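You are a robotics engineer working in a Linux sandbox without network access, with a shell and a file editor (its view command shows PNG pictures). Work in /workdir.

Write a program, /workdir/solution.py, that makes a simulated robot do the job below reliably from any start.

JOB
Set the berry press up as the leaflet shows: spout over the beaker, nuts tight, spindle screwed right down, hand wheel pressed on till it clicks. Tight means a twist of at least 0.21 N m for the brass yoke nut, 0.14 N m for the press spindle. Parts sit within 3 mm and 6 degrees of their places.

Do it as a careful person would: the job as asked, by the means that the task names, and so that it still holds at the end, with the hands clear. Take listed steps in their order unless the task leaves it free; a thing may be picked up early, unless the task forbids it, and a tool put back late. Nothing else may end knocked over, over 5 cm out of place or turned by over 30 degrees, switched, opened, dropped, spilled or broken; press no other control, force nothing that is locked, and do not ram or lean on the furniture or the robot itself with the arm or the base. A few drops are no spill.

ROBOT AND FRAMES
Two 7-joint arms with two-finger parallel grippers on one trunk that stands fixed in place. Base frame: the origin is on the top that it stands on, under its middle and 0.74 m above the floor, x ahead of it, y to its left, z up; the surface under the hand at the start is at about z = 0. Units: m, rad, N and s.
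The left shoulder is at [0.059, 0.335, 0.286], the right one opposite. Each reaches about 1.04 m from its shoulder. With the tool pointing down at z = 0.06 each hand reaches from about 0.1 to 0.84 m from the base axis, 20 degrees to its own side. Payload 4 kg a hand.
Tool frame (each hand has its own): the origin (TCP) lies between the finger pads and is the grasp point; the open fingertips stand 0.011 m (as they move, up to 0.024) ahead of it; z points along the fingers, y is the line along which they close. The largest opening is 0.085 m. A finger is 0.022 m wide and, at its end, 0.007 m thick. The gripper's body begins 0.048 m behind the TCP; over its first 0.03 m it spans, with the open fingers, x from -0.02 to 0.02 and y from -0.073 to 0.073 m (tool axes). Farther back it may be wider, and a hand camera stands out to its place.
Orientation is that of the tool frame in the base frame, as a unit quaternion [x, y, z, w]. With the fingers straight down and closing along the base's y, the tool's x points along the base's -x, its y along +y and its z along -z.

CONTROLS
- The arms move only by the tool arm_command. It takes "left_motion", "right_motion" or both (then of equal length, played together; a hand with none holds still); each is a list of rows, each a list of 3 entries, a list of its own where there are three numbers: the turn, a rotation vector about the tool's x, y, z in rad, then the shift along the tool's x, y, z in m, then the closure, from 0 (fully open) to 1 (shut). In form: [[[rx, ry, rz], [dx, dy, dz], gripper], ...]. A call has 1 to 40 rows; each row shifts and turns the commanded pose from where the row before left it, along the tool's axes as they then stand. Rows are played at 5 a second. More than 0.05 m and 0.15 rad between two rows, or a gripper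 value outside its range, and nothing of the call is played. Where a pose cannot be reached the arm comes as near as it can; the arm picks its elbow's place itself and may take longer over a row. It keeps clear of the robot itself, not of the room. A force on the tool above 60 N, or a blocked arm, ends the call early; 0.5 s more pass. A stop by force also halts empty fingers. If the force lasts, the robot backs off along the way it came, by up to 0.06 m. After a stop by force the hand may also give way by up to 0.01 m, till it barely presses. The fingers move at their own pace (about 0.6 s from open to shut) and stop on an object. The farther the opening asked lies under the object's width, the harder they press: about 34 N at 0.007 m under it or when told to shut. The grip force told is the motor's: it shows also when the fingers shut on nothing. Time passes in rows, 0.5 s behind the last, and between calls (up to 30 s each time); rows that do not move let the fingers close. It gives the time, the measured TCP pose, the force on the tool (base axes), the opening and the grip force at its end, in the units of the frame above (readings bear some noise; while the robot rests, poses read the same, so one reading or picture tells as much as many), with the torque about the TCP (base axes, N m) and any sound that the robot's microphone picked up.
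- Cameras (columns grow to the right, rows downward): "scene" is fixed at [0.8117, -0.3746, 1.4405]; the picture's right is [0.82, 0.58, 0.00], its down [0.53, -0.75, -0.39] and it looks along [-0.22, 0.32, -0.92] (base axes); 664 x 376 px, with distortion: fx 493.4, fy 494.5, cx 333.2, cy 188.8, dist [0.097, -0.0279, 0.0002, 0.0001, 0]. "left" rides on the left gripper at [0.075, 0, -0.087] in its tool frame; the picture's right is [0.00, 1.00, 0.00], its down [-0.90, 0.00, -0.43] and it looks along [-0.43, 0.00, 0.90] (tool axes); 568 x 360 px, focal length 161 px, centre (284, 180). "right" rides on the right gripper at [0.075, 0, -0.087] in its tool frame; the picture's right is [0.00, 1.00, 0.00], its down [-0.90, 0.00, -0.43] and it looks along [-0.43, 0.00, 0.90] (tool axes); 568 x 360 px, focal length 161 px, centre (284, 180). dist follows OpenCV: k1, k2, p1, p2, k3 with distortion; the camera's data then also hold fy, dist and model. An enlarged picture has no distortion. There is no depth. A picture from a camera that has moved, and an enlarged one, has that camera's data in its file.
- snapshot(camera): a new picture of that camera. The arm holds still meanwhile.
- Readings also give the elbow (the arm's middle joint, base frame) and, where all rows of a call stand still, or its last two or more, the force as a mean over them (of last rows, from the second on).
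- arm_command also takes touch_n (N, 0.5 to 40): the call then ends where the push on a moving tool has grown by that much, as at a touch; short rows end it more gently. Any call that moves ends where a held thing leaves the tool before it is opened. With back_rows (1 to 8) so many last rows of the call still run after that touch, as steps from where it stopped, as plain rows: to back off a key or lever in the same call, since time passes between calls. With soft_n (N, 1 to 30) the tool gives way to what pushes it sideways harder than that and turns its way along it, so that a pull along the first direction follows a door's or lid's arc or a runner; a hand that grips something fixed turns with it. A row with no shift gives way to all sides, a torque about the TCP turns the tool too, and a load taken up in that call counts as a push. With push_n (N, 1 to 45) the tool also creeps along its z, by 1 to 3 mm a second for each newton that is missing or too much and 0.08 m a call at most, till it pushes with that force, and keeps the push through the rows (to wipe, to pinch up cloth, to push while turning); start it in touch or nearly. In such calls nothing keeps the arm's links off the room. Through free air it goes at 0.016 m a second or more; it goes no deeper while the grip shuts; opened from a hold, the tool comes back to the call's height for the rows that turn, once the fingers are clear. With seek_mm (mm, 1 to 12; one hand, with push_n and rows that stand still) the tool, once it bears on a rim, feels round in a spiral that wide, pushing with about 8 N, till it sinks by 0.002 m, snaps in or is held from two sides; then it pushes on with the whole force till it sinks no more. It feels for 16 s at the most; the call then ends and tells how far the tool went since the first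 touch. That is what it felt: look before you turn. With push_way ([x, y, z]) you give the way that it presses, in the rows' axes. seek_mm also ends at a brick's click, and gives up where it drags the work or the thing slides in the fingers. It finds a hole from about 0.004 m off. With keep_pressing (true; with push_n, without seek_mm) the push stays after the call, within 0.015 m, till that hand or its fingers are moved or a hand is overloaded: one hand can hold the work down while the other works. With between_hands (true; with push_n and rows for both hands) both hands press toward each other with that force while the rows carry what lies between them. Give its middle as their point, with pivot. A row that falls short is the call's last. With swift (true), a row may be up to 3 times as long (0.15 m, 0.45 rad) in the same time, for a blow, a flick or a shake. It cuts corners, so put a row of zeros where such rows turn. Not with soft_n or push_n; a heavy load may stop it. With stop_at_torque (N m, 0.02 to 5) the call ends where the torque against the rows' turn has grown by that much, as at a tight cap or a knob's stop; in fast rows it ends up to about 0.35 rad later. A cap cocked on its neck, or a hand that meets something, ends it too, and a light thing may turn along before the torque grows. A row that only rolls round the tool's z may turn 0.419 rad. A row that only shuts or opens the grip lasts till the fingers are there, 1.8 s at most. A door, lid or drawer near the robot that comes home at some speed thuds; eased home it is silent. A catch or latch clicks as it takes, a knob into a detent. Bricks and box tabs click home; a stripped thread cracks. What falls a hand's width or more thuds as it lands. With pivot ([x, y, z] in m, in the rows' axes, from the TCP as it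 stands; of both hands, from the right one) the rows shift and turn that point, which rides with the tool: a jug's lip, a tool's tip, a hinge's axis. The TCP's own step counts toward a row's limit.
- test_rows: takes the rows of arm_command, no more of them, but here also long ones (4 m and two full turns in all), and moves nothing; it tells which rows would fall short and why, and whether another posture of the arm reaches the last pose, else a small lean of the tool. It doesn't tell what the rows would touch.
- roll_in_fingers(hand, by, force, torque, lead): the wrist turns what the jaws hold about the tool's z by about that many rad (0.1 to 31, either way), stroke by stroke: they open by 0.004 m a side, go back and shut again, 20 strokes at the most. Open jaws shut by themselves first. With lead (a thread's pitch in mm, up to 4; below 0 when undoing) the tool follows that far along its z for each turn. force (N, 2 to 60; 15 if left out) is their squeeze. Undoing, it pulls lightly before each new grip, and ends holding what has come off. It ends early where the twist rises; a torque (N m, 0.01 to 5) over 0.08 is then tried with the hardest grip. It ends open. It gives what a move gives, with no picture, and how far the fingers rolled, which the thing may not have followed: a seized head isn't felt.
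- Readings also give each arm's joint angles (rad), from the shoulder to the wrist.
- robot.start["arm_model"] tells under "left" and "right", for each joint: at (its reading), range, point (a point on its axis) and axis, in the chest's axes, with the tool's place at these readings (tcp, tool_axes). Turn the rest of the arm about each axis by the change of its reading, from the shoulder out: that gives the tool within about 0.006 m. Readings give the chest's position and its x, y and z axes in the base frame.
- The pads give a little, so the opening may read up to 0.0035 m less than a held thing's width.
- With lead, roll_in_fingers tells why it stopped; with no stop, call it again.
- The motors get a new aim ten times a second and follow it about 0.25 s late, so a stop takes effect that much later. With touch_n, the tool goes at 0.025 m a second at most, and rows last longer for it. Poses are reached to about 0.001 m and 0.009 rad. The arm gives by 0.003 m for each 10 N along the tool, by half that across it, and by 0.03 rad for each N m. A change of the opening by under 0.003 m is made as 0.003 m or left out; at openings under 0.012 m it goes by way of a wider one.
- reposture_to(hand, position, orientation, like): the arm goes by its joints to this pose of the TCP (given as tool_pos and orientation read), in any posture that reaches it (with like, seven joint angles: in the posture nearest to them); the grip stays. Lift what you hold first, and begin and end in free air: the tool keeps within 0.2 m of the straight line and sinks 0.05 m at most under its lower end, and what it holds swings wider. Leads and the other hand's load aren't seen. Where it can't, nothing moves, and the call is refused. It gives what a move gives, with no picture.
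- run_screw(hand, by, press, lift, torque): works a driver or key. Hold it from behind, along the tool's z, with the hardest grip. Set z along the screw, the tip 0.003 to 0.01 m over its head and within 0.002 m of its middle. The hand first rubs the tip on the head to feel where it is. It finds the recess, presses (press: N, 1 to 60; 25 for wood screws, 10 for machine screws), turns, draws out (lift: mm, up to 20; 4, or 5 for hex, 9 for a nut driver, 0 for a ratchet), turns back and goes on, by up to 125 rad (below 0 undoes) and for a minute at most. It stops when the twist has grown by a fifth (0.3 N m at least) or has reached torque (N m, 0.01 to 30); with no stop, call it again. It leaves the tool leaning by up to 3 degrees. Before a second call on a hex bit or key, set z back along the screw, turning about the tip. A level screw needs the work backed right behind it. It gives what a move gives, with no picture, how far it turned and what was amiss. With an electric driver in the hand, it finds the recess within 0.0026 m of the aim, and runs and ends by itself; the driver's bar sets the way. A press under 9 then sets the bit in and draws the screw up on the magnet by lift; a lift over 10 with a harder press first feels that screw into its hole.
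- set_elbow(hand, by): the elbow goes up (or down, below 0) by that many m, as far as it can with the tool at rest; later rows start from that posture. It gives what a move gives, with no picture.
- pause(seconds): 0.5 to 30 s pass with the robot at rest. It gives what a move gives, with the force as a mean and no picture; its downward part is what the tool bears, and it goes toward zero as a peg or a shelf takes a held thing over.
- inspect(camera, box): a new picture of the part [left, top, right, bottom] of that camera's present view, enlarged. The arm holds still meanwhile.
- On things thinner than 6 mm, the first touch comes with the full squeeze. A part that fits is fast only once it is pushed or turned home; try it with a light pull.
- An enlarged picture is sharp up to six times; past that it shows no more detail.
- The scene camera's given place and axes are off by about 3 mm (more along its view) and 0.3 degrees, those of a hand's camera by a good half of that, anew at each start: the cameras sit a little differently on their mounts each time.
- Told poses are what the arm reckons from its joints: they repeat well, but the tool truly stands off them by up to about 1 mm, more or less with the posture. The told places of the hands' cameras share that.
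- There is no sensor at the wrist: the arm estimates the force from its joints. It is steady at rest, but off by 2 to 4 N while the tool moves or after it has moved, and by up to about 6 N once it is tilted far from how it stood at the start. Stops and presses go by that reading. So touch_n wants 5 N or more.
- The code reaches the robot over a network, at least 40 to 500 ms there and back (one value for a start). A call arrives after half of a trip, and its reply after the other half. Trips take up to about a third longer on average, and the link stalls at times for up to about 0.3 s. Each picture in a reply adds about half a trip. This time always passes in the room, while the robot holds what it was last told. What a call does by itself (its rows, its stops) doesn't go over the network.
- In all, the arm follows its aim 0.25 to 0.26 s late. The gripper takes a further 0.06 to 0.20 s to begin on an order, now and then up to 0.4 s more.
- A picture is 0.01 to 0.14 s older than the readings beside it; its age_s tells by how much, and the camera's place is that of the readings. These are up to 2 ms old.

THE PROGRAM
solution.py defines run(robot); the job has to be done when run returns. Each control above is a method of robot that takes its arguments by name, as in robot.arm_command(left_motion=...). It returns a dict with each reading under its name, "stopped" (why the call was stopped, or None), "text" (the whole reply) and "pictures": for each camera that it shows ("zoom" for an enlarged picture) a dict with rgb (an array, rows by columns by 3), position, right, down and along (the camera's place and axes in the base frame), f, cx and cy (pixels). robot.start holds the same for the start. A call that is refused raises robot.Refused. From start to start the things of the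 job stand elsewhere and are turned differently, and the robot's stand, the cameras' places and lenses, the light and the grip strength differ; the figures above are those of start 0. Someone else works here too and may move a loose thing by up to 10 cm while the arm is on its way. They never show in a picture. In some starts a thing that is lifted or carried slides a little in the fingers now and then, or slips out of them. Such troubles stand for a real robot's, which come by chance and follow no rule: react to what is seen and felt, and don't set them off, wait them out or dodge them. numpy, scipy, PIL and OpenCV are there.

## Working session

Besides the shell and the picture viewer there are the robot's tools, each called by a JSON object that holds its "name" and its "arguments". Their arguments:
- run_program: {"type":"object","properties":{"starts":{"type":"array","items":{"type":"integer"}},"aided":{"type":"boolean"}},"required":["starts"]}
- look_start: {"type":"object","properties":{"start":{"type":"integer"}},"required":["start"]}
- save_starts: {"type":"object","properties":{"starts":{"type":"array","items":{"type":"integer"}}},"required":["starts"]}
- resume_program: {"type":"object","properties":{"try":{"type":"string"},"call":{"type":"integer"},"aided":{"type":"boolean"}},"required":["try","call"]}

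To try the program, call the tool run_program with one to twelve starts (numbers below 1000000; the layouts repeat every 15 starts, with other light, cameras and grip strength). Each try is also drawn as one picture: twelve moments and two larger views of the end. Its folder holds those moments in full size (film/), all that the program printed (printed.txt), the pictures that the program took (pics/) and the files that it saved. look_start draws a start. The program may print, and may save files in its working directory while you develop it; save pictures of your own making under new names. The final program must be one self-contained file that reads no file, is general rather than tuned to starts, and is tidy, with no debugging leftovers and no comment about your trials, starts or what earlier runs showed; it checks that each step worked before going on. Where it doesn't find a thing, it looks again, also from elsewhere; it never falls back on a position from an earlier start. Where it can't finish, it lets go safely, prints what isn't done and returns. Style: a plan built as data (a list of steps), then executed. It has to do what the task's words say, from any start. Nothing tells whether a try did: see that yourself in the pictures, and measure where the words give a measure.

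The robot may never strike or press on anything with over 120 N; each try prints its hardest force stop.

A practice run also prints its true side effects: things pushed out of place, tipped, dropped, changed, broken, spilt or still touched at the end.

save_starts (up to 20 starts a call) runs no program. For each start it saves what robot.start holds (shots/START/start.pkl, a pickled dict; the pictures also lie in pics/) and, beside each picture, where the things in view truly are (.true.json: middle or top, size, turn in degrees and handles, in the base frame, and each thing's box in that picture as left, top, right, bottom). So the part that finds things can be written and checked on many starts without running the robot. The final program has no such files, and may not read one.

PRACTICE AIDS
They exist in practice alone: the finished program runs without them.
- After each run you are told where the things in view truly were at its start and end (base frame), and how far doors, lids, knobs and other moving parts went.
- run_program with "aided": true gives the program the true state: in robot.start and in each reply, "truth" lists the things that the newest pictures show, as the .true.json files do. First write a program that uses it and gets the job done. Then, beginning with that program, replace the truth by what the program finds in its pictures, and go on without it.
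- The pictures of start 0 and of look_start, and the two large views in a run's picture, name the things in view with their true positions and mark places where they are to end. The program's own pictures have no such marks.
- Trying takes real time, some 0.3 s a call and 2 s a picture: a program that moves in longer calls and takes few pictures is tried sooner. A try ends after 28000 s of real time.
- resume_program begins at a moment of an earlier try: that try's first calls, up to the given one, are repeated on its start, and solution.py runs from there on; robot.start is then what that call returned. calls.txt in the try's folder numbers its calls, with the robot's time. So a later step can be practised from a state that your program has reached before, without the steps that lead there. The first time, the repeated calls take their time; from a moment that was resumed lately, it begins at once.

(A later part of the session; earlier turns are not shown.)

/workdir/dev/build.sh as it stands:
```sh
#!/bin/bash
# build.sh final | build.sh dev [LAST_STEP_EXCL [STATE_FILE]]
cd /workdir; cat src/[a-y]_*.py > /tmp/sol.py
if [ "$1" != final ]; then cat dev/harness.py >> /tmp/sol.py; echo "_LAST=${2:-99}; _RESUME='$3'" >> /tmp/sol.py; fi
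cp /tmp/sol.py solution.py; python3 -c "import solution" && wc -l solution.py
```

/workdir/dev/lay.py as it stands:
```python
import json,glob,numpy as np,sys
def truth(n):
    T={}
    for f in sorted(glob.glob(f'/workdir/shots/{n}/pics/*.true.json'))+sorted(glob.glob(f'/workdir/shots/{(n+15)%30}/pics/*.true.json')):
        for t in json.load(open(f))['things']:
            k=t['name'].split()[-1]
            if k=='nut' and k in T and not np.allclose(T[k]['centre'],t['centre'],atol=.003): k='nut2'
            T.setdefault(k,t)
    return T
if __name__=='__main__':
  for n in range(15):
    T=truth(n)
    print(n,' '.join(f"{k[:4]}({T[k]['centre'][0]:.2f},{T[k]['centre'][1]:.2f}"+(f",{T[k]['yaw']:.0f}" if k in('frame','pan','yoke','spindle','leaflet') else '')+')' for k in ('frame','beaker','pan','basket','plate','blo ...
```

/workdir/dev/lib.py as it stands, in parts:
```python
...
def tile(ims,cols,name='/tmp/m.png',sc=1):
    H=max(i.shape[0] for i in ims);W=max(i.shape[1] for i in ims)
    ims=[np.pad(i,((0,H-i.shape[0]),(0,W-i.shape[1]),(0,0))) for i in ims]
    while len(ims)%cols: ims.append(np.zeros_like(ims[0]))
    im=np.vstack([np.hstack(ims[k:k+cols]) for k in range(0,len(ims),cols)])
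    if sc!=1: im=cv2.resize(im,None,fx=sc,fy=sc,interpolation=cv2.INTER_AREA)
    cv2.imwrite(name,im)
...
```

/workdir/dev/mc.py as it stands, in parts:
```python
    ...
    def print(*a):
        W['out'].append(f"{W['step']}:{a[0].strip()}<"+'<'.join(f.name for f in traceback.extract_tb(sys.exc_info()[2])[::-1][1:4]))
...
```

{"name": "run_program", "arguments": {"starts": [124,125,126,127,128,129,130,131,132,133,134,135]}}

```text
start 124: the program ran to its end; ended at 1285 s after 576 calls; force stops 0; side effects: none; picture: runs/043_start124/film.png
truly, at the start (base frame, m): berry press frame middle [0.427, -0.058, 0.116], turned -101.0 degrees; juice beaker middle [0.205, -0.002, 0.028], turned -65.0 degrees; juice pan middle [0.354, 0.276, 0.016], turned -102.0 degrees; currant basket middle [0.189, -0.197, 0.038], turned -137.0 degrees; press plate middle [0.212, -0.347, 0.014], turned -143.0 degrees; pressure block middle [0.393, -0.366, 0.015], turned -90.0 degrees; press yoke middle [0.603, 0.257, 0.011], turned 117.0 degrees; brass yoke nut middle [0.289, 0.041, 0.009], turned 95.0 degrees; brass yoke nut middle [0.443, 0.122, 0.009], turned -39.0 degrees; press spindle middle [0.488, -0.263, 0.015], turned -44.0 degrees; black hand wheel middle [0.534, -0.4, 0.014], turned -83.0 degrees; spindle holder middle [0.45, -0.23, 0.02], turned -90.0 degrees; press leaflet middle [0.669, -0.093, 0.133], turned -88.0 degrees
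truly, at the end (base frame, m): berry press frame middle [0.427, -0.058, 0.116], turned -101.0 degrees; juice beaker middle [0.375, -0.048, 0.042], turned -15.0 degrees; juice pan middle [0.449, -0.062, 0.094], turned -101.0 degrees; currant basket middle [0.462, -0.064, 0.127], turned -148.0 degrees; press plate middle [0.462, -0.064, 0.153], turned -110.0 degrees; pressure block middle [0.462, -0.064, 0.166], turned -55.0 degrees; press yoke middle [0.462, -0.065, 0.211], turned 79.0 degrees; brass yoke nut middle [0.447, -0.141, 0.224], turned 29.0 degrees; brass yoke nut middle [0.476, 0.012, 0.224], turned -30.0 degrees; press spindle middle [0.462, -0.065, 0.231], turned 83.0 degrees; black hand wheel middle [0.462, -0.065, 0.276], turned -33.0 degrees
done: stand the beaker in its ring
done: set the pan on the frame, spout over the beaker
done: set the basket in the pan
done: lay the plate in the basket
done: set the block on the plate
done: set the yoke on the posts
done: start the first nut
done: tighten the first nut
done: start the second nut
done: tighten the second nut
done: stand the spindle in the yoke
done: screw the spindle right down
done: set the hand wheel on the spindle
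done: press the hand wheel on till it clicks

start 125: the program ran to its end; ended at 1756 s after 735 calls; force stops 0; side effects: none; picture: runs/043_start125/film.png
truly, at the start (base frame, m): berry press frame middle [0.49, -0.045, 0.116], turned -3.0 degrees; juice beaker middle [0.387, -0.198, 0.028], turned 132.0 degrees; juice pan middle [0.217, 0.038, 0.016], turned 175.0 degrees; currant basket middle [0.718, -0.102, 0.038], turned -85.0 degrees; press plate middle [0.749, -0.224, 0.014], turned -144.0 degrees; pressure block middle [0.556, 0.12, 0.015], turned 71.0 degrees; press yoke middle [0.275, 0.151, 0.011], turned -3.0 degrees; brass yoke nut middle [0.342, 0.002, 0.009], turned 111.0 degrees; brass yoke nut middle [0.411, 0.121, 0.009], turned 71.0 degrees; press spindle middle [0.716, -0.011, 0.01], turned -95.0 degrees; black hand wheel middle [0.796, 0.124, 0.014], turned -162.0 degrees; press leaflet middle [0.44, 0.311, 0.133], turned 2.0 degrees; spindle holder middle [0.68, 0.1, 0.02], turned 0.0 degrees
truly, at the end (base frame, m): berry press frame middle [0.49, -0.045, 0.116], turned -3.0 degrees; juice beaker middle [0.487, -0.097, 0.042], turned 115.0 degrees; juice pan middle [0.491, -0.023, 0.094], turned -3.0 degrees; currant basket middle [0.492, -0.009, 0.127], turned -97.0 degrees; press plate middle [0.492, -0.01, 0.153], turned -108.0 degrees; pressure block middle [0.492, -0.01, 0.166], turned 98.0 degrees; press yoke middle [0.491, -0.01, 0.211], turned -3.0 degrees; brass yoke nut middle [0.413, -0.006, 0.224], turned -22.0 degrees; brass yoke nut middle [0.569, -0.013, 0.224], turned -15.0 degrees; press spindle middle [0.491, -0.01, 0.231], turned 68.0 degrees; black hand wheel middle [0.491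, -0.01, 0.276], turned 180.0 degrees; press leaflet middle [0.44, 0.311, 0.133], turned 2.0 degrees
done: stand the beaker in its ring
done: set the pan on the frame, spout over the beaker
  the basket slipped out of the fingers
done: set the basket in the pan
done: lay the plate in the basket
done: set the block on the plate
  the yoke slipped out of the fingers
done: set the yoke on the posts
done: start the first nut
done: tighten the first nut
done: start the second nut
done: tighten the second nut
  the spindle slipped out of the fingers
done: stand the spindle in the yoke
done: screw the spindle right down
done: set the hand wheel on the spindle
done: press the hand wheel on till it clicks

start 126: the program ran to its end; ended at 1150 s after 672 calls; force stops 0; side effects: none; picture: runs/043_start126/film.png
truly, at the start (base frame, m): berry press frame middle [0.499, 0.01, 0.116], turned -171.0 degrees; juice beaker middle [0.459, -0.217, 0.028], turned -113.0 degrees; juice pan middle [0.21, -0.119, 0.016], turned -96.0 degrees; currant basket middle [0.717, -0.016, 0.038], turned -66.0 degrees; press plate middle [0.615, -0.161, 0.014], turned -25.0 degrees; pressure block middle [0.836, -0.107, 0.015], turned -35.0 degrees; press yoke middle [0.229, 0.196, 0.011], turned -70.0 degrees; brass yoke nut middle [0.344, 0.016, 0.009], turned -152.0 degrees; brass yoke nut middle [0.344, -0.056, 0.009], turned -149.0 degrees; press spindle middle [0.744, 0.174, 0.011], turned -75.0 degrees; black hand wheel middle [0.879, 0.068, 0.014], turned -59.0 degrees; press leaflet middle [0.524, 0.316, 0.133], turned 0.0 degrees; spindle holder middle [0.68, 0.1, 0.02], turned 0.0 degrees
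truly, at the end (base frame, m): berry press frame middle [0.499, 0.01, 0.116], turned -171.0 degrees; juice beaker middle [0.492, 0.062, 0.042], turned -44.0 degrees; juice pan middle [0.502, -0.011, 0.094], turned -171.0 degrees; currant basket middle [0.504, -0.024, 0.127], turned -43.0 degrees; press plate middle [0.504, -0.024, 0.153], turned 2.0 degrees; pressure block middle [0.53, -0.33, 0.015], turned 178.0 degrees; press yoke middle [0.229, 0.196, 0.011], turned -70.0 degrees; brass yoke nut middle [0.344, 0.016, 0.009], turned -152.0 degrees; brass yoke nut middle [0.344, -0.056, 0.009], turned -149.0 degrees; press spindle middle [0.744, 0.174, 0.011], turned -75.0 degrees; black hand wheel middle [0.879, 0.068, 0.014], turned -59.0 degrees; press leaflet middle [0.524, 0.316, 0.133], turned 0.0 degrees
done: stand the beaker in its ring
  the juice pan is not where it was seen
  the juice pan slipped out of the fingers
done: set the pan on the frame, spout over the beaker
done: set the basket in the pan
done: lay the plate in the basket
  the pressure block slipped out of the fingers
  the pressure block does not go into its place
  the pressure block is not where it was seen
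  the pressure block is not where it was seen
  the pressure block is not where it was seen
  the pressure block is not where it was seen
  the pressure block is not where it was seen
  the pressure block is not where it was seen
  the pressure block is not where it was seen
  the pressure block is not where it was seen
stopped: 10 attempts failed
NOT done: set the block on the plate
NOT done: set the yoke on the posts
NOT done: start the first nut
NOT done: tighten the first nut
NOT done: start the second nut
NOT done: tighten the second nut
NOT done: stand the spindle in the yoke
NOT done: screw the spindle right down
NOT done: set the hand wheel on the spindle
NOT done: press the hand wheel on till it clicks

start 127: the program ran to its end; ended at 1435 s after 605 calls; force stops 0; side effects: none; picture: runs/043_start127/film.png
truly, at the start (base frame, m): berry press frame middle [0.515, -0.11, 0.116], turned 95.0 degrees; juice beaker middle [0.287, -0.109, 0.028], turned 149.0 degrees; juice pan middle [0.137, -0.042, 0.016], turned 166.0 degrees; currant basket middle [0.477, 0.099, 0.038], turned 46.0 degrees; press plate middle [0.75, -0.201, 0.014], turned -157.0 degrees; pressure block middle [0.82, -0.098, 0.015], turned -67.0 degrees; press yoke middle [0.308, 0.152, 0.011], turned 0.0 degrees; brass yoke nut middle [0.362, 0.097, 0.009], turned -81.0 degrees; brass yoke nut middle [0.255, 0.018, 0.009], turned 165.0 degrees; press spindle middle [0.725, 0.06, 0.017], turned 169.0 degrees; black hand wheel middle [0.909, 0.059, 0.014], turned 93.0 degrees; press leaflet middle [0.543, 0.3, 0.133], turned 3.0 degrees; spindle holder middle [0.707, 0.026, 0.02], turned 15.0 degrees
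truly, at the end (base frame, m): berry press frame middle [0.515, -0.11, 0.116], turned 95.0 degrees; juice beaker middle [0.568, -0.106, 0.042], turned 124.0 degrees; juice pan middle [0.494, -0.112, 0.094], turned 94.0 degrees; currant basket middle [0.48, -0.113, 0.127], turned 6.0 degrees; press plate middle [0.48, -0.113, 0.153], turned -152.0 degrees; pressure block middle [0.48, -0.113, 0.166], turned -47.0 degrees; press yoke middle [0.48, -0.113, 0.211], turned 95.0 degrees; brass yoke nut middle [0.487, -0.191, 0.224], turned -144.0 degrees; brass yoke nut middle [0.474, -0.035, 0.224], turned 117.0 degrees; press spindle middle [0.48, -0.113, 0.231], turned -130.0 degrees; black hand wheel middle [0.48, -0.113, 0.276], turned 67.0 degrees; press leaflet middle [0.543, 0.3, 0.133], turned 3.0 degrees
done: stand the beaker in its ring
done: set the pan on the frame, spout over the beaker
done: set the basket in the pan
done: lay the plate in the basket
done: set the block on the plate
  the yoke is not where it was seen
done: set the yoke on the posts
done: start the first nut
done: tighten the first nut
done: start the second nut
done: tighten the second nut
done: stand the spindle in the yoke
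done: screw the spindle right down
done: set the hand wheel on the spindle
done: press the hand wheel on till it clicks

start 128: the program ran to its end; ended at 1313 s after 591 calls; force stops 0; side effects: none; picture: runs/043_start128/film.png
truly, at the start (base frame, m): berry press frame middle [0.512, -0.052, 0.116], turned -3.0 degrees; juice beaker middle [0.665, 0.175, 0.028], turned 68.0 degrees; juice pan middle [0.884, 0.048, 0.016], turned -10.0 degrees; currant basket middle [0.332, 0.156, 0.038], turned 54.0 degrees; press plate middle [0.308, 0.027, 0.014], turned -92.0 degrees; pressure block middle [0.15, -0.019, 0.015], turned -10.0 degrees; press yoke middle [0.752, -0.128, 0.011], turned 180.0 degrees; brass yoke nut middle [0.647, 0.091, 0.009], turned -84.0 degrees; brass yoke nut middle [0.727, -0.065, 0.009], turned 64.0 degrees; press spindle middle [0.323, -0.044, 0.01], turned -57.0 degrees; black hand wheel middle [0.174, -0.135, 0.014], turned 14.0 degrees; press leaflet middle [0.48, -0.295, 0.133], turned 173.0 degrees; spindle holder middle [0.32, -0.1, 0.02], turned -180.0 degrees
truly, at the end (base frame, m): berry press frame middle [0.512, -0.052, 0.116], turned -3.0 degrees; juice beaker middle [0.509, -0.105, 0.042], turned 6.0 degrees; juice pan middle [0.513, -0.03, 0.094], turned -3.0 degrees; currant basket middle [0.514, -0.016, 0.127], turned 5.0 degrees; press plate middle [0.513, -0.016, 0.153], turned -110.0 degrees; pressure block middle [0.514, -0.017, 0.166], turned 31.0 degrees; press yoke middle [0.513, -0.016, 0.211], turned 177.0 degrees; brass yoke nut middle [0.435, -0.013, 0.224], turned -97.0 degrees; brass yoke nut middle [0.591, -0.02, 0.224], turned 23.0 degrees; press spindle middle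 [0.513, -0.016, 0.231], turned -115.0 degrees; black hand wheel middle [0.513, -0.016, 0.276], turned 101.0 degrees; press leaflet middle [0.48, -0.295, 0.133], turned 173.0 degrees; spindle holder middle [0.32, -0.1, 0.02], turned -180.0 degrees
done: stand the beaker in its ring
done: set the pan on the frame, spout over the beaker
done: set the basket in the pan
done: lay the plate in the basket
done: set the block on the plate
done: set the yoke on the posts
done: start the first nut
done: tighten the first nut
done: start the second nut
done: tighten the second nut
done: stand the spindle in the yoke
done: screw the spindle right down
done: set the hand wheel on the spindle
done: press the hand wheel on till it clicks

start 129: the program ran to its end; ended at 1242 s after 572 calls; force stops 0; side effects: none; picture: runs/043_start129/film.png
truly, at the start (base frame, m): berry press frame middle [0.342, -0.076, 0.116], turned -92.0 degrees; juice beaker middle [0.185, 0.008, 0.028], turned 154.0 degrees; juice pan middle [0.271, 0.279, 0.016], turned -21.0 degrees; currant basket middle [0.15, -0.107, 0.038], turned -94.0 degrees; press plate middle [0.316, -0.253, 0.014], turned 83.0 degrees; pressure block middle [0.47, -0.344, 0.015], turned 136.0 degrees; press yoke middle [0.463, 0.255, 0.011], turned -100.0 degrees; brass yoke nut middle [0.321, 0.141, 0.009], turned 103.0 degrees; brass yoke nut middle [0.382, 0.098, 0.009], turned -164.0 degrees; press spindle middle [0.503, -0.183, 0.015], turned 75.0 degrees; black hand wheel middle [0.616, -0.369, 0.014], turned -44.0 degrees; spindle holder middle [0.45, -0.23, 0.02], turned -90.0 degrees; press leaflet middle [0.664, -0.07, 0.133], turned -89.0 degrees
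truly, at the end (base frame, m): berry press frame middle [0.342, -0.076, 0.116], turned -92.0 degrees; juice beaker middle [0.289, -0.074, 0.042], turned 92.0 degrees; juice pan middle [0.364, -0.077, 0.094], turned -92.0 degrees; currant basket middle [0.378, -0.077, 0.127], turned -95.0 degrees; press plate middle [0.378, -0.077, 0.153], turned 97.0 degrees; pressure block middle [0.378, -0.077, 0.166], turned 179.0 degrees; press yoke middle [0.378, -0.077, 0.211], turned 88.0 degrees; brass yoke nut middle [0.38, 0.001, 0.224], turned 62.0 degrees; brass yoke nut middle [0.375, -0.155, 0.224], turned 165.0 degrees; press spindle middle [0.378, -0.077, 0.231], turned -47.0 degrees; black hand wheel middle [0.378, -0.077, 0.276], turned -1.0 degrees
done: stand the beaker in its ring
done: set the pan on the frame, spout over the beaker
done: set the basket in the pan
done: lay the plate in the basket
done: set the block on the plate
done: set the yoke on the posts
  the nut slipped out of the fingers
done: start the first nut
done: tighten the first nut
done: start the second nut
done: tighten the second nut
done: stand the spindle in the yoke
done: screw the spindle right down
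done: set the hand wheel on the spindle
done: press the hand wheel on till it clicks

start 130: the program ran to its end; ended at 1291 s after 536 calls; force stops 0; side effects: none; picture: runs/043_start130/film.png
truly, at the start (base frame, m): berry press frame middle [0.514, -0.025, 0.116], turned 4.0 degrees; juice beaker middle [0.349, -0.14, 0.028], turned -137.0 degrees; juice pan middle [0.221, -0.022, 0.016], turned 86.0 degrees; currant basket middle [0.618, -0.205, 0.038], turned -20.0 degrees; press plate middle [0.774, -0.167, 0.014], turned 32.0 degrees; pressure block middle [0.53, 0.133, 0.015], turned 95.0 degrees; press yoke middle [0.219, 0.109, 0.011], turned 2.0 degrees; brass yoke nut middle [0.485, -0.163, 0.009], turned -136.0 degrees; brass yoke nut middle [0.371, -0.055, 0.009], turned 167.0 degrees; press spindle middle [0.673, 0.061, 0.015], turned -47.0 degrees; black hand wheel middle [0.925, 0.043, 0.014], turned -74.0 degrees; press leaflet middle [0.462, 0.296, 0.133], turned 1.0 degrees; spindle holder middle [0.713, 0.112, 0.02], turned -32.0 degrees
truly, at the end (base frame, m): berry press frame middle [0.514, -0.025, 0.116], turned 4.0 degrees; juice beaker middle [0.517, -0.077, 0.042], turned -148.0 degrees; juice pan middle [0.514, -0.004, 0.094], turned 3.0 degrees; currant basket middle [0.513, 0.01, 0.127], turned -17.0 degrees; press plate middle [0.513, 0.01, 0.153], turned 51.0 degrees; pressure block middle [0.513, 0.01, 0.166], turned 98.0 degrees; press yoke middle [0.512, 0.009, 0.211], turned 4.0 degrees; brass yoke nut middle [0.434, 0.005, 0.224], turned -121.0 degrees; brass yoke nut middle [0.59, 0.014, 0.224], turned -138.0 degrees; press spindle middle [0.512, 0.009, 0.231], turned -87.0 degrees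; black hand wheel middle [0.512, 0.009, 0.276], turned -101.0 degrees; press leaflet middle [0.462, 0.296, 0.133], turned 1.0 degrees
done: stand the beaker in its ring
done: set the pan on the frame, spout over the beaker
done: set the basket in the pan
done: lay the plate in the basket
done: set the block on the plate
done: set the yoke on the posts
done: start the first nut
done: tighten the first nut
done: start the second nut
done: tighten the second nut
done: stand the spindle in the yoke
done: screw the spindle right down
done: set the hand wheel on the spindle
done: press the hand wheel on till it clicks

start 131: the program ran to its end; ended at 602 s after 320 calls; force stops 0; side effects: berry nut is still touched; picture: runs/043_start131/film.png
truly, at the start (base frame, m): berry press frame middle [0.587, 0.118, 0.116], turned -90.0 degrees; juice beaker middle [0.776, 0.212, 0.028], turned 15.0 degrees; juice pan middle [0.854, 0.01, 0.016], turned -73.0 degrees; currant basket middle [0.326, 0.092, 0.038], turned -174.0 degrees; press plate middle [0.163, 0.169, 0.014], turned 144.0 degrees; pressure block middle [0.155, -0.003, 0.015], turned 170.0 degrees; press yoke middle [0.665, -0.13, 0.011], turned -3.0 degrees; brass yoke nut middle [0.728, 0.087, 0.009], turned 65.0 degrees; brass yoke nut middle [0.646, -0.038, 0.009], turned 124.0 degrees; press spindle middle [0.461, 0.005, 0.011], turned -6.0 degrees; black hand wheel middle [0.193, -0.105, 0.014], turned -20.0 degrees; press leaflet middle [0.506, -0.321, 0.133], turned 180.0 degrees; spindle holder middle [0.37, -0.1, 0.02], turned 180.0 degrees
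truly, at the end (base frame, m): berry press frame middle [0.586, 0.118, 0.116], turned -91.0 degrees; juice beaker middle [0.533, 0.119, 0.042], turned 14.0 degrees; juice pan middle [0.608, 0.118, 0.094], turned -90.0 degrees; currant basket middle [0.621, 0.117, 0.127], turned -175.0 degrees; press plate middle [0.621, 0.118, 0.153], turned 68.0 degrees; pressure block middle [0.622, 0.118, 0.166], turned -132.0 degrees; press yoke middle [0.621, 0.119, 0.211], turned -91.0 degrees; brass yoke nut middle [0.728, 0.087, 0.009], turned 65.0 degrees; brass yoke nut middle [0.62, 0.04, 0.232], turned 120.0 degrees; press spindle middle [0.461, 0.005, 0.011], turned -6.0 degrees; black hand wheel middle [0.193, -0.105, 0.014], turned -20.0 degrees; press leaflet middle [0.506, -0.321, 0.133], turned 180.0 degrees; spindle holder middle [0.37, -0.1, 0.02], turned 180.0 degrees
done: stand the beaker in its ring
done: set the pan on the frame, spout over the beaker
done: set the basket in the pan
done: lay the plate in the basket
  the pressure block is not where it was seen
done: set the block on the plate
done: set the yoke on the posts
  the left arm met something on its way: stopped in row 3 (left hand): the arm was blocked; the commanded pose is now the measured one
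  the left arm met something on its way: stopped in row 8 (left hand): the arm was blocked; the commanded pose is now the measured one
  the left arm met something on its way: stopped in row 8 (left hand): the arm was blocked; the commanded pose is now the measured one
  the left arm met something on its way: stopped in row 9 (left hand): the arm was blocked; the commanded pose is now the measured one
  the left arm met something on its way: stopped in row 8 (left hand): the arm was blocked; the commanded pose is now the measured one
  the left arm met something on its way: stopped in row 8 (left hand): the arm was blocked; the commanded pose is now the measured one
  the left arm met something on its way: stopped in row 8 (left hand): the arm was blocked; the commanded pose is now the measured one
  the left arm met something on its way: stopped in row 8 (left hand): the arm was blocked; the commanded pose is now the measured one
  the left arm met something on its way: stopped in row 8 (left hand): the arm was blocked; the commanded pose is now the measured one
  the left arm met something on its way: stopped in row 8 (left hand): the arm was blocked; the commanded pose is now the measured one
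stopped: 10 attempts failed
could not bring the hands clear: the left arm met something on its way: stopped in row 8 (left hand): the arm was blocked; the commanded pose is now the measured one
NOT done: start the first nut
NOT done: tighten the first nut
NOT done: start the second nut
NOT done: tighten the second nut
NOT done: stand the spindle in the yoke
NOT done: screw the spindle right down
NOT done: set the hand wheel on the spindle
NOT done: press the hand wheel on till it clicks

start 132: the program ran to its end; ended at 1250 s after 564 calls; force stops 0; side effects: none; picture: runs/043_start132/film.png
truly, at the start (base frame, m): berry press frame middle [0.352, -0.144, 0.116], turned -39.0 degrees; juice beaker middle [0.167, -0.268, 0.028], turned 127.0 degrees; juice pan middle [0.105, 0.126, 0.016], turned -50.0 degrees; currant basket middle [0.503, -0.321, 0.038], turned -67.0 degrees; press plate middle [0.621, -0.483, 0.014], turned -53.0 degrees; pressure block middle [0.348, -0.378, 0.015], turned -94.0 degrees; press yoke middle [0.355, 0.261, 0.011], turned 77.0 degrees; brass yoke nut middle [0.18, -0.16, 0.009], turned -137.0 degrees; brass yoke nut middle [0.448, -0.016, 0.009], turned 117.0 degrees; press spindle middle [0.628, -0.181, 0.011], turned 169.0 degrees; black hand wheel middle [0.71, -0.346, 0.014], turned -125.0 degrees; spindle holder middle [0.552, -0.198, 0.02], turned -45.0 degrees; press leaflet middle [0.612, 0.036, 0.133], turned -46.0 degrees
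truly, at the end (base frame, m): berry press frame middle [0.352, -0.144, 0.116], turned -39.0 degrees; juice beaker middle [0.32, -0.185, 0.042], turned 43.0 degrees; juice pan middle [0.366, -0.127, 0.094], turned -39.0 degrees; currant basket middle [0.375, -0.116, 0.127], turned -60.0 degrees; press plate middle [0.375, -0.116, 0.153], turned -2.0 degrees; pressure block middle [0.375, -0.116, 0.166], turned -43.0 degrees; press yoke middle [0.375, -0.116, 0.211], turned 141.0 degrees; brass yoke nut middle [0.313, -0.068, 0.224], turned -107.0 degrees; brass yoke nut middle [0.435, -0.165, 0.224], turned -171.0 degrees; press spindle middle [0.375, -0.116, 0.231], turned -44.0 degrees; black hand wheel middle [0.375, -0.116, 0.276], turned -88.0 degrees; press leaflet middle [0.612, 0.036, 0.133], turned -46.0 degrees
done: stand the beaker in its ring
done: set the pan on the frame, spout over the beaker
done: set the basket in the pan
done: lay the plate in the basket
done: set the block on the plate
done: set the yoke on the posts
  the nut is not where it was seen
done: start the first nut
done: tighten the first nut
done: start the second nut
done: tighten the second nut
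done: stand the spindle in the yoke
done: screw the spindle right down
done: set the hand wheel on the spindle
done: press the hand wheel on till it clicks

start 133: the program ran to its end; ended at 1367 s after 564 calls; force stops 0; side effects: none; picture: runs/043_start133/film.png
truly, at the start (base frame, m): berry press frame middle [0.492, 0.064, 0.116], turned 98.0 degrees; juice beaker middle [0.427, -0.214, 0.028], turned 61.0 degrees; juice pan middle [0.183, -0.104, 0.016], turned 172.0 degrees; currant basket middle [0.707, 0.0, 0.038], turned 178.0 degrees; press plate middle [0.672, -0.213, 0.014], turned 161.0 degrees; pressure block middle [0.842, 0.13, 0.015], turned 121.0 degrees; press yoke middle [0.184, 0.237, 0.011], turned -96.0 degrees; brass yoke nut middle [0.354, -0.012, 0.009], turned 176.0 degrees; brass yoke nut middle [0.354, 0.096, 0.009], turned 158.0 degrees; press spindle middle [0.731, 0.095, 0.015], turned -50.0 degrees; black hand wheel middle [0.846, -0.01, 0.014], turned 171.0 degrees; press leaflet middle [0.486, 0.316, 0.133], turned 0.0 degrees
truly, at the end (base frame, m): berry press frame middle [0.492, 0.064, 0.116], turned 98.0 degrees; juice beaker middle [0.544, 0.071, 0.042], turned 71.0 degrees; juice pan middle [0.47, 0.061, 0.094], turned 98.0 degrees; currant basket middle [0.456, 0.06, 0.127], turned 81.0 degrees; press plate middle [0.457, 0.059, 0.153], turned -176.0 degrees; pressure block middle [0.457, 0.06, 0.166], turned 99.0 degrees; press yoke middle [0.457, 0.06, 0.211], turned -82.0 degrees; brass yoke nut middle [0.446, 0.137, 0.224], turned -123.0 degrees; brass yoke nut middle [0.468, -0.018, 0.224], turned 54.0 degrees; press spindle middle [0.457, 0.06, 0.231], turned 116.0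 degrees; black hand wheel middle [0.457, 0.06, 0.276], turned -166.0 degrees; press leaflet middle [0.486, 0.316, 0.133], turned 0.0 degrees
done: stand the beaker in its ring
done: set the pan on the frame, spout over the beaker
done: set the basket in the pan
done: lay the plate in the basket
done: set the block on the plate
done: set the yoke on the posts
done: start the first nut
done: tighten the first nut
done: start the second nut
done: tighten the second nut
done: stand the spindle in the yoke
done: screw the spindle right down
done: set the hand wheel on the spindle
done: press the hand wheel on till it clicks

start 134: the program ran to its end; ended at 1285 s after 554 calls; force stops 0; side effects: none; picture: runs/043_start134/film.png
truly, at the start (base frame, m): berry press frame middle [0.49, 0.015, 0.116], turned 180.0 degrees; juice beaker middle [0.628, 0.083, 0.028], turned 177.0 degrees; juice pan middle [0.866, -0.005, 0.016], turned -80.0 degrees; currant basket middle [0.302, 0.104, 0.038], turned -8.0 degrees; press plate middle [0.134, 0.088, 0.014], turned -28.0 degrees; pressure block middle [0.147, -0.006, 0.015], turned 175.0 degrees; press yoke middle [0.637, -0.149, 0.011], turned -8.0 degrees; brass yoke nut middle [0.646, -0.062, 0.009], turned 139.0 degrees; brass yoke nut middle [0.437, -0.133, 0.009], turned 72.0 degrees; press spindle middle [0.293, -0.102, 0.018], turned 29.0 degrees; black hand wheel middle [0.184, -0.188, 0.014], turned -146.0 degrees; press leaflet middle [0.484, -0.307, 0.133], turned 177.0 degrees; spindle holder middle [0.32, -0.1, 0.02], turned -180.0 degrees
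truly, at the end (base frame, m): berry press frame middle [0.49, 0.015, 0.116], turned 180.0 degrees; juice beaker middle [0.49, 0.069, 0.042], turned 117.0 degrees; juice pan middle [0.49, -0.007, 0.094], turned 180.0 degrees; currant basket middle [0.491, -0.021, 0.127], turned -54.0 degrees; press plate middle [0.49, -0.021, 0.153], turned 2.0 degrees; pressure block middle [0.49, -0.021, 0.166], turned 175.0 degrees; press yoke middle [0.489, -0.02, 0.211], turned -1.0 degrees; brass yoke nut middle [0.568, -0.02, 0.224], turned 85.0 degrees; brass yoke nut middle [0.412, -0.02, 0.224], turned 80.0 degrees; press spindle middle [0.489, -0.02, 0.231], turned -56.0 degrees; black hand wheel middle [0.489, -0.02, 0.276], turned -72.0 degrees; press leaflet middle [0.484, -0.307, 0.133], turned 177.0 degrees; spindle holder middle [0.32, -0.1, 0.02], turned 180.0 degrees
done: stand the beaker in its ring
done: set the pan on the frame, spout over the beaker
done: set the basket in the pan
done: lay the plate in the basket
done: set the block on the plate
done: set the yoke on the posts
done: start the first nut
done: tighten the first nut
done: start the second nut
done: tighten the second nut
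done: stand the spindle in the yoke
done: screw the spindle right down
done: set the hand wheel on the spindle
done: press the hand wheel on till it clicks

start 135: the program ran to its end; ended at 1303 s after 578 calls; force stops 0; side effects: none; picture: runs/043_start135/film.png
truly, at the start (base frame, m): berry press frame middle [0.516, -0.018, 0.116], turned -1.0 degrees; juice beaker middle [0.255, -0.109, 0.028], turned -170.0 degrees; juice pan middle [0.214, 0.044, 0.016], turned -167.0 degrees; currant basket middle [0.486, -0.195, 0.038], turned 44.0 degrees; press plate middle [0.645, -0.179, 0.014], turned -62.0 degrees; pressure block middle [0.535, 0.131, 0.015], turned -34.0 degrees; press yoke middle [0.2, 0.251, 0.011], turned 5.0 degrees; brass yoke nut middle [0.361, -0.004, 0.009], turned -129.0 degrees; brass yoke nut middle [0.437, 0.119, 0.009], turned -179.0 degrees; press spindle middle [0.72, 0.145, 0.011], turned -117.0 degrees; black hand wheel middle [0.929, 0.08, 0.014], turned -128.0 degrees; press leaflet middle [0.548, 0.319, 0.133], turned 0.0 degrees
truly, at the end (base frame, m): berry press frame middle [0.516, -0.018, 0.116], turned -1.0 degrees; juice beaker middle [0.515, -0.071, 0.042], turned 174.0 degrees; juice pan middle [0.517, 0.004, 0.094], turned -1.0 degrees; currant basket middle [0.518, 0.017, 0.127], turned 43.0 degrees; press plate middle [0.517, 0.017, 0.153], turned -49.0 degrees; pressure block middle [0.517, 0.017, 0.166], turned -50.0 degrees; press yoke middle [0.517, 0.016, 0.211], turned -1.0 degrees; brass yoke nut middle [0.439, 0.018, 0.224], turned -48.0 degrees; brass yoke nut middle [0.595, 0.015, 0.224], turned 70.0 degrees; press spindle middle [0.517, 0.016, 0.231], turned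 44.0 degrees; black hand wheel middle [0.517, 0.016, 0.276], turned -146.0 degrees; press leaflet middle [0.548, 0.319, 0.133], turned 0.0 degrees
done: stand the beaker in its ring
done: set the pan on the frame, spout over the beaker
done: set the basket in the pan
done: lay the plate in the basket
done: set the block on the plate
done: set the yoke on the posts
done: start the first nut
done: tighten the first nut
done: start the second nut
done: tighten the second nut
done: stand the spindle in the yoke
done: screw the spindle right down
done: set the hand wheel on the spindle
done: press the hand wheel on till it clicks
```

```bash
cd /workdir; sed -n '268,325p' runs/043_start131/calls.txt | tr '\n' ';' ; ls runs/043_start131/pics | tail -12 | tr '\n' ' '; echo; ls runs/043_start131 | tr '\n' ' '; ls runs/043_start126/pics | wc -l
```

```text
268 497.1 s arm_command;269 497.9 s test_rows;270 503.3 s arm_command;271 503.6 s inspect;272 506.0 s arm_command;273 506.2 s inspect;274 509.6 s arm_command;275 510.8 s arm_command;276 512.0 s arm_command;277 513.2 s arm_command;278 514.8 s arm_command;279 518.6 s arm_command;280 519.0 s test_rows;281 523.6 s arm_command;282 523.9 s inspect;283 524.3 s inspect;284 524.8 s test_rows;285 526.8 s arm_command;286 527.1 s inspect;287 529.1 s arm_command;288 530.3 s arm_command;289 531.5 s arm_command;290 532.7 s arm_command;291 535.9 s arm_command;292 538.4 s arm_command;293 544.3 s arm_command;294 546.5 s arm_command;295 546.8 s test_rows;296 548.8 s arm_command;297 549.0 s inspect;298 549.5 s inspect;299 550.0 s test_rows;300 552.0 s arm_command;301 552.3 s inspect;302 554.3 s arm_command;303 555.5 s arm_command;304 556.7 s arm_command;305 557.9 s arm_command;306 560.4 s arm_command;307 562.8 s arm_command;308 568.8 s arm_command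;309 570.9 s arm_command;310 572.8 s arm_command;311 575.7 s arm_command;312 578.7 s arm_command;313 581.8 s arm_command;314 584.7 s arm_command;315 587.6 s arm_command;316 590.5 s arm_command;317 593.4 s arm_command;318 596.4 s arm_command;319 599.3 s arm_command;320 602.2 s arm_command;322_zoom.json 322_zoom.png 323_zoom.json 323_zoom.png 326_zoom.json 326_zoom.png 337_zoom.json 337_zoom.png 338_zoom.json 338_zoom.png 342_zoom.json 342_zoom.png 
calls.txt film film.png pics printed.txt solution.py 340
```

View /workdir/runs/043_start131/film.png

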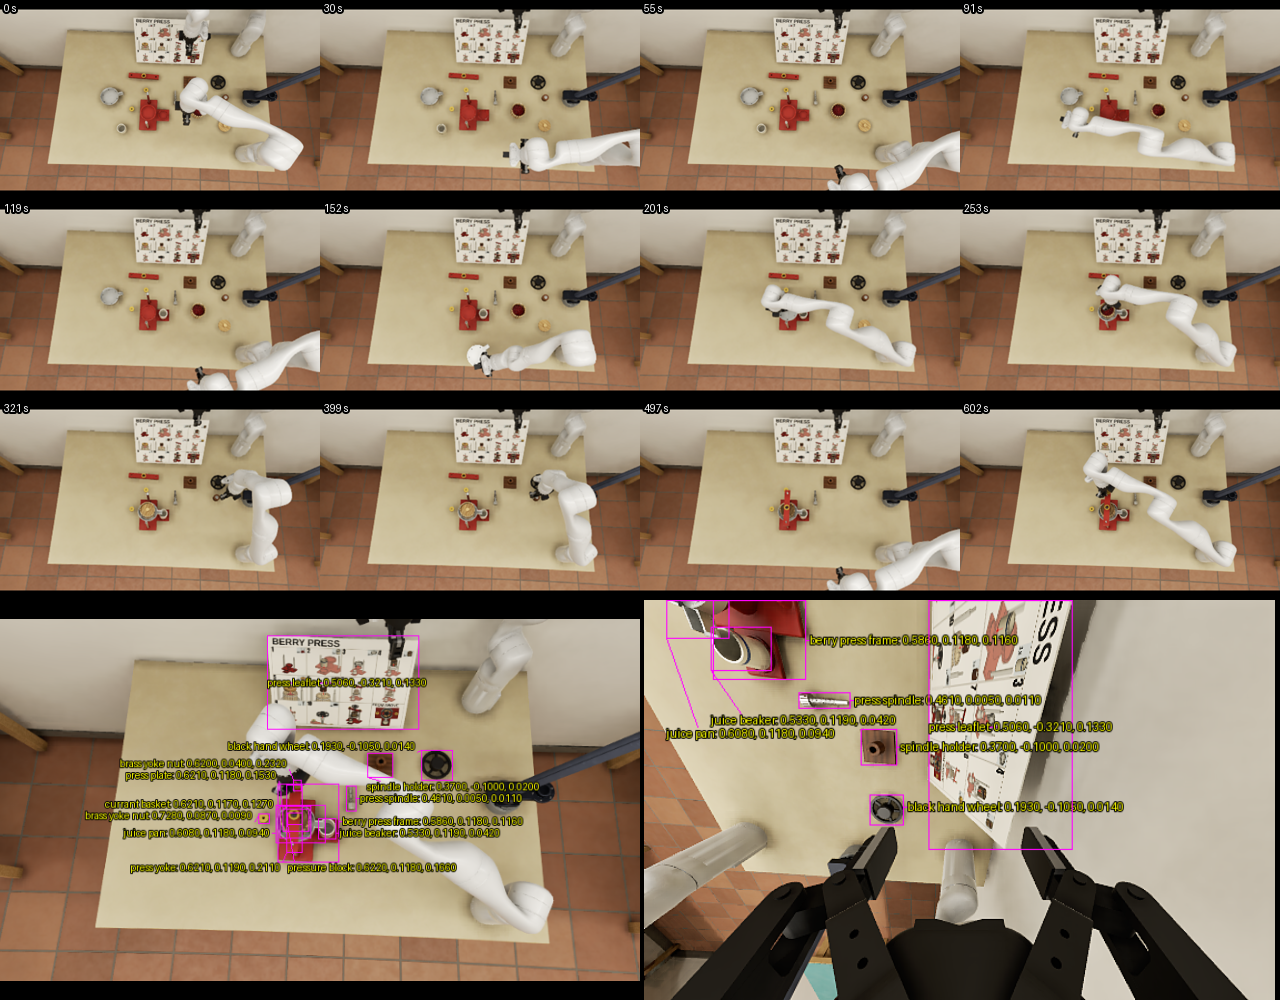

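View /workdir/runs/043_start126/film.png

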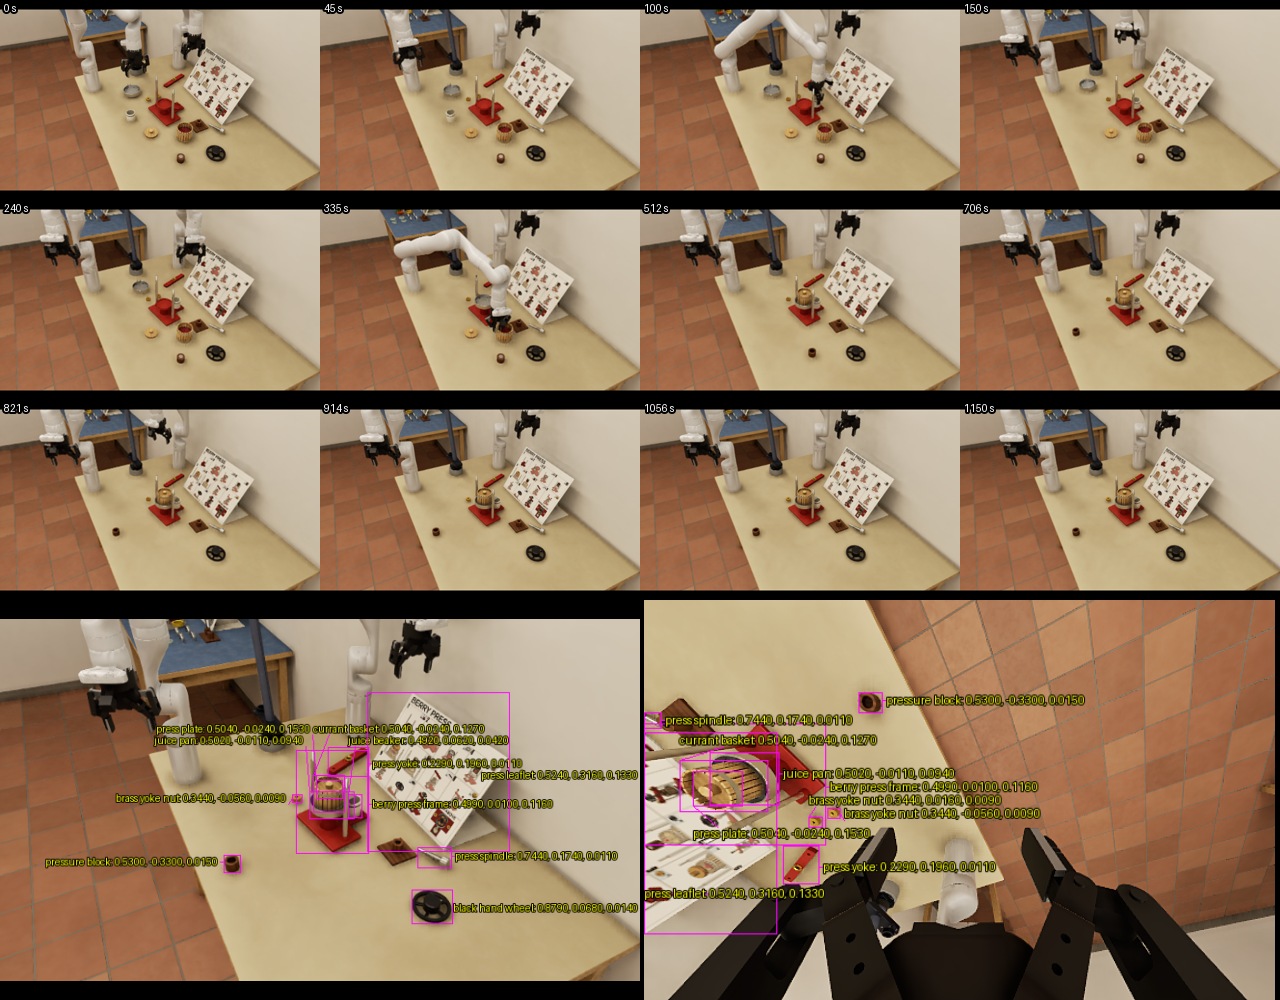

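```bash
cd /workdir && dev/build.sh dev 7 && echo "ATTEMPTS = 5" >> solution.py
```

```text
2316 solution.py
```

{"name": "run_program", "arguments": {"starts": [126,131], "aided": true}}

```text
start 126: the program ran to its end; ended at 471 s after 279 calls; force stops 0; side effects: none; picture: runs/044_start126/film.png
truly, at the start (base frame, m): berry press frame middle [0.499, 0.01, 0.116], turned -171.0 degrees; juice beaker middle [0.459, -0.217, 0.028], turned -113.0 degrees; juice pan middle [0.21, -0.119, 0.016], turned -96.0 degrees; currant basket middle [0.717, -0.016, 0.038], turned -66.0 degrees; press plate middle [0.615, -0.161, 0.014], turned -25.0 degrees; pressure block middle [0.836, -0.107, 0.015], turned -35.0 degrees; press yoke middle [0.229, 0.196, 0.011], turned -70.0 degrees; brass yoke nut middle [0.344, 0.016, 0.009], turned -152.0 degrees; brass yoke nut middle [0.344, -0.056, 0.009], turned -149.0 degrees; press spindle middle [0.744, 0.174, 0.011], turned -75.0 degrees; black hand wheel middle [0.879, 0.068, 0.014], turned -59.0 degrees; press leaflet middle [0.524, 0.316, 0.133], turned 0.0 degrees; spindle holder middle [0.68, 0.1, 0.02], turned 0.0 degrees
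truly, at the end (base frame, m): berry press frame middle [0.499, 0.01, 0.116], turned -171.0 degrees; juice beaker middle [0.492, 0.063, 0.042], turned -44.0 degrees; juice pan middle [0.503, -0.012, 0.094], turned -171.0 degrees; currant basket middle [0.505, -0.025, 0.127], turned -43.0 degrees; press plate middle [0.505, -0.024, 0.153], turned 3.0 degrees; pressure block middle [0.505, -0.024, 0.166], turned -12.0 degrees; press yoke middle [0.505, -0.025, 0.211], turned -171.0 degrees; brass yoke nut middle [0.344, 0.016, 0.009], turned -152.0 degrees; brass yoke nut middle [0.427, -0.036, 0.232], turned -96.0 degrees; press spindle middle [0.744, 0.174, 0.011], turned -75.0 degrees; black hand wheel middle [0.879, 0.068, 0.014], turned -59.0 degrees; press leaflet middle [0.524, 0.316, 0.133], turned 0.0 degrees
3   the press plate slipped out of the fingers

start 131: the program ran to its end; ended at 474 s after 252 calls; force stops 0; side effects: none; picture: runs/044_start131/film.png
truly, at the start (base frame, m): berry press frame middle [0.587, 0.118, 0.116], turned -90.0 degrees; juice beaker middle [0.776, 0.212, 0.028], turned 15.0 degrees; juice pan middle [0.854, 0.01, 0.016], turned -73.0 degrees; currant basket middle [0.326, 0.092, 0.038], turned -174.0 degrees; press plate middle [0.163, 0.169, 0.014], turned 144.0 degrees; pressure block middle [0.155, -0.003, 0.015], turned 170.0 degrees; press yoke middle [0.665, -0.13, 0.011], turned -3.0 degrees; brass yoke nut middle [0.728, 0.087, 0.009], turned 65.0 degrees; brass yoke nut middle [0.646, -0.038, 0.009], turned 124.0 degrees; press spindle middle [0.461, 0.005, 0.011], turned -6.0 degrees; black hand wheel middle [0.193, -0.105, 0.014], turned -20.0 degrees; press leaflet middle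 [0.506, -0.321, 0.133], turned 180.0 degrees; spindle holder middle [0.37, -0.1, 0.02], turned 180.0 degrees
truly, at the end (base frame, m): berry press frame middle [0.587, 0.118, 0.116], turned -90.0 degrees; juice beaker middle [0.534, 0.118, 0.042], turned 14.0 degrees; juice pan middle [0.609, 0.118, 0.094], turned -90.0 degrees; currant basket middle [0.622, 0.118, 0.127], turned -173.0 degrees; press plate middle [0.623, 0.119, 0.153], turned 69.0 degrees; pressure block middle [0.623, 0.119, 0.166], turned -160.0 degrees; press yoke middle [0.622, 0.119, 0.211], turned -90.0 degrees; brass yoke nut middle [0.728, 0.087, 0.009], turned 65.0 degrees; brass yoke nut middle [0.622, 0.041, 0.232], turned 123.0 degrees; press spindle middle [0.461, 0.005, 0.011], turned -6.0 degrees; black hand wheel middle [0.193, -0.105, 0.014], turned -20.0 degrees; press leaflet middle [0.506, -0.321, 0.133], turned 180.0 degrees; spindle holder middle [0.37, -0.1, 0.02], turned 180.0 degrees
```

```bash
cd /workdir && cat > solution.py <<'EOF'
import pickle
def run(robot):
    s = robot.start
    print(s['text'])
    r = robot.inspect(camera='left', box=[170, 60, 398, 205])
    print([(t['name'], t['centre'], t['tilt']) for t in r.get('truth', []) if 'nut' in t['name'] or 'yoke' in t['name']])
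EOF
python3 - <<'EOF'
exec(open('/workdir/dev/lib.py').read())
tile([cv2.imread(f'/workdir/runs/043_start131/pics/{n}_zoom.png') for n in (322,323,326,337,338,342)],3,sc=.75)
EOF
cat runs/043_start131/pics/326_zoom.json; grep -A14 "STEP 6" runs/044_start131/log.txt | cut -c1-250
```

```text
{"position": [0.6883, 0.003, 0.3573], "right": [-0.5005, -0.8658, -0.0013], "down": [-0.781, 0.4509, 0.4322], "along": [-0.3735, 0.2173, -0.9018], "f": 690.4, "cx": 286.1, "cy": 55.7, "age_s": 0.107}[221  416.9] STEP 6 start the first nut (real 665)
[222  420.3]   tuck left [0.3521 0.3429 0.5878] -> [0.3209 0.263  0.609 ] off 0.02 tool 6.1 in 3.4s
[224  425.2] take nut left cost 0.38 grasp [ 0.647  -0.037   0.0279 -0.     -0.     -0.5236] goal [ 0.6222  0.0397  0.2514 -0.     -0.     -0.5241]
[228  433.6]   fit43 locate nut s=0.77 moved [-0.6 -1.7  0.6] 0.0deg err [ 0.4 -0.7  0.1] tilt 0.0/0
[230  436.2]   fit44 locate nut s=0.81 moved [-0.2  0.1  0.6] 0.0deg err [ 0.2 -0.6  0.7] tilt 0.0/0
[234  447.0]   held 0.0292 F [-0.4 -1.2 -1. ]
[237  452.1]   fit45 peek press frame s=0.87 moved [0.4 0.4 0.1] 0.0deg err [ 0.6  0.1 -0.2] yaw -0.0 tilt 0.0/0
[238  452.1]   fit46 load nut ok=True 0.98 open 0.0292 off [ 0.1 -0.1 -0.3] [ 0.  -0.2  0. ] err [0.2 0.2 1.5] tilt 0.1/0
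[241  455.4]   fit47 load nut ok=True 0.96 open 0.0292 off [ 0.2 -0.1 -0.5] [ 0.  -0.2  0. ] err [ 0.5 -0.4  1.5] tilt 0.1/0
[246  461.2]   said arm_command l stopped in row 13 (left hand): TOUCH F [1.1, 0.1, 0.7] z 0.2525
[246  464.6]   sank hit=True z 0.2251
[246  464.6]   let go at z 0.2251 F [1.1 0.1 0.7]
[249  469.2]   fit48 check_seat nut s=0.74 moved [-0.2  0.1  0.4] 0.0deg err [ 0.4 -0.8  0.4] tilt 0.0/0
[249  469.2] PRINT done: start the first nut
[251  473.8] END (real 761)
```

{"name": "resume_program", "arguments": {"try": "043_start131", "call": 293, "aided": true}}

```text
start 131: the program ran to its end; ended at 545 s after 1 calls; force stops 0; side effects: berry nut is still touched; picture: runs/045_start131/film.png
truly, at the start (base frame, m): berry press frame middle [0.587, 0.118, 0.116], turned -90.0 degrees; juice beaker middle [0.776, 0.212, 0.028], turned 15.0 degrees; juice pan middle [0.854, 0.01, 0.016], turned -73.0 degrees; currant basket middle [0.326, 0.092, 0.038], turned -174.0 degrees; press plate middle [0.163, 0.169, 0.014], turned 144.0 degrees; pressure block middle [0.155, -0.003, 0.015], turned 170.0 degrees; press yoke middle [0.665, -0.13, 0.011], turned -3.0 degrees; brass yoke nut middle [0.728, 0.087, 0.009], turned 65.0 degrees; brass yoke nut middle [0.646, -0.038, 0.009], turned 124.0 degrees; press spindle middle [0.461, 0.005, 0.011], turned -6.0 degrees; black hand wheel middle [0.193, -0.105, 0.014], turned -20.0 degrees; press leaflet middle [0.506, -0.321, 0.133], turned 180.0 degrees; spindle holder middle [0.37, -0.1, 0.02], turned 180.0 degrees
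truly, at the end (base frame, m): berry press frame middle [0.587, 0.118, 0.116], turned -90.0 degrees; juice beaker middle [0.534, 0.118, 0.042], turned 15.0 degrees; juice pan middle [0.609, 0.118, 0.094], turned -90.0 degrees; currant basket middle [0.622, 0.118, 0.127], turned -174.0 degrees; press plate middle [0.623, 0.118, 0.153], turned 69.0 degrees; pressure block middle [0.624, 0.118, 0.166], turned -131.0 degrees; press yoke middle [0.622, 0.12, 0.211], turned -90.0 degrees; brass yoke nut middle [0.728, 0.087, 0.009], turned 65.0 degrees; brass yoke nut middle [0.622, 0.041, 0.232], turned 123.0 degrees; press spindle middle [0.461, 0.005, 0.011], turned -6.0 degrees; black hand wheel middle [0.193, -0.105, 0.014], turned -20.0 degrees; press leaflet middle [0.506, -0.321, 0.133], turned 180.0 degrees; spindle holder middle [0.37, -0.1, 0.02], turned 180.0 degrees
t: 544.3
left_tool_pos: [0.6222, 0.04, 0.253]
left_orientation: [0.967, -0.256, 0.012, 0.004]
left_wrist_force: [1.3, -0.6, 1.1]
left_mean force: [0.46, -0.26, 7.71]
left_moment: [0.02, 0.17, -0.06]
left_opening: 0.0292
left_grasp_force: 41.9
left_joint angles: [0.421, 0.836, -0.154, 0.761, 0.113, 1.524, -0.007]
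left_elbow: [0.3473, 0.2079, 0.5679]
right_tool_pos: [0.3875, -0.3011, 0.379]
right_orientation: [0.999, 0.045, -0.001, -0.001]
right_wrist_force: [-0.1, -0.3, 0.5]
right_mean force: [-0.21, -0.37, 0.41]
right_moment: [0.02, -0.2, -0.06]
right_opening: 0.0853
right_grasp_force: 0.0
right_joint angles: [0.421, 0.028, 0.353, 1.6, -0.012, 1.515, 0.024]
right_elbow: [0.0749, -0.3297, 0.7061]
left joints allow a turn about the tool's z of: [3.316, -3.316]
the left tool went since the first touch: [-0.0002, 0.0001, -0.0001]
chest position: [-0.0001, 0.0, 0.2859]
chest axes: [[1.0, 0.0, 0.0], [0.0, 1.0, 0.0], [0.0, 0.0, 1.0]]
stopped in row 8 (left hand): it sank and bears again, or is held from two sides; the commanded pose is now the measured one
[('press yoke', [0.622, 0.12, 0.211], 0), ('brass yoke nut', [0.728, 0.087, 0.009], 0), ('brass yoke nut', [0.622, 0.041, 0.232], 0)]
```

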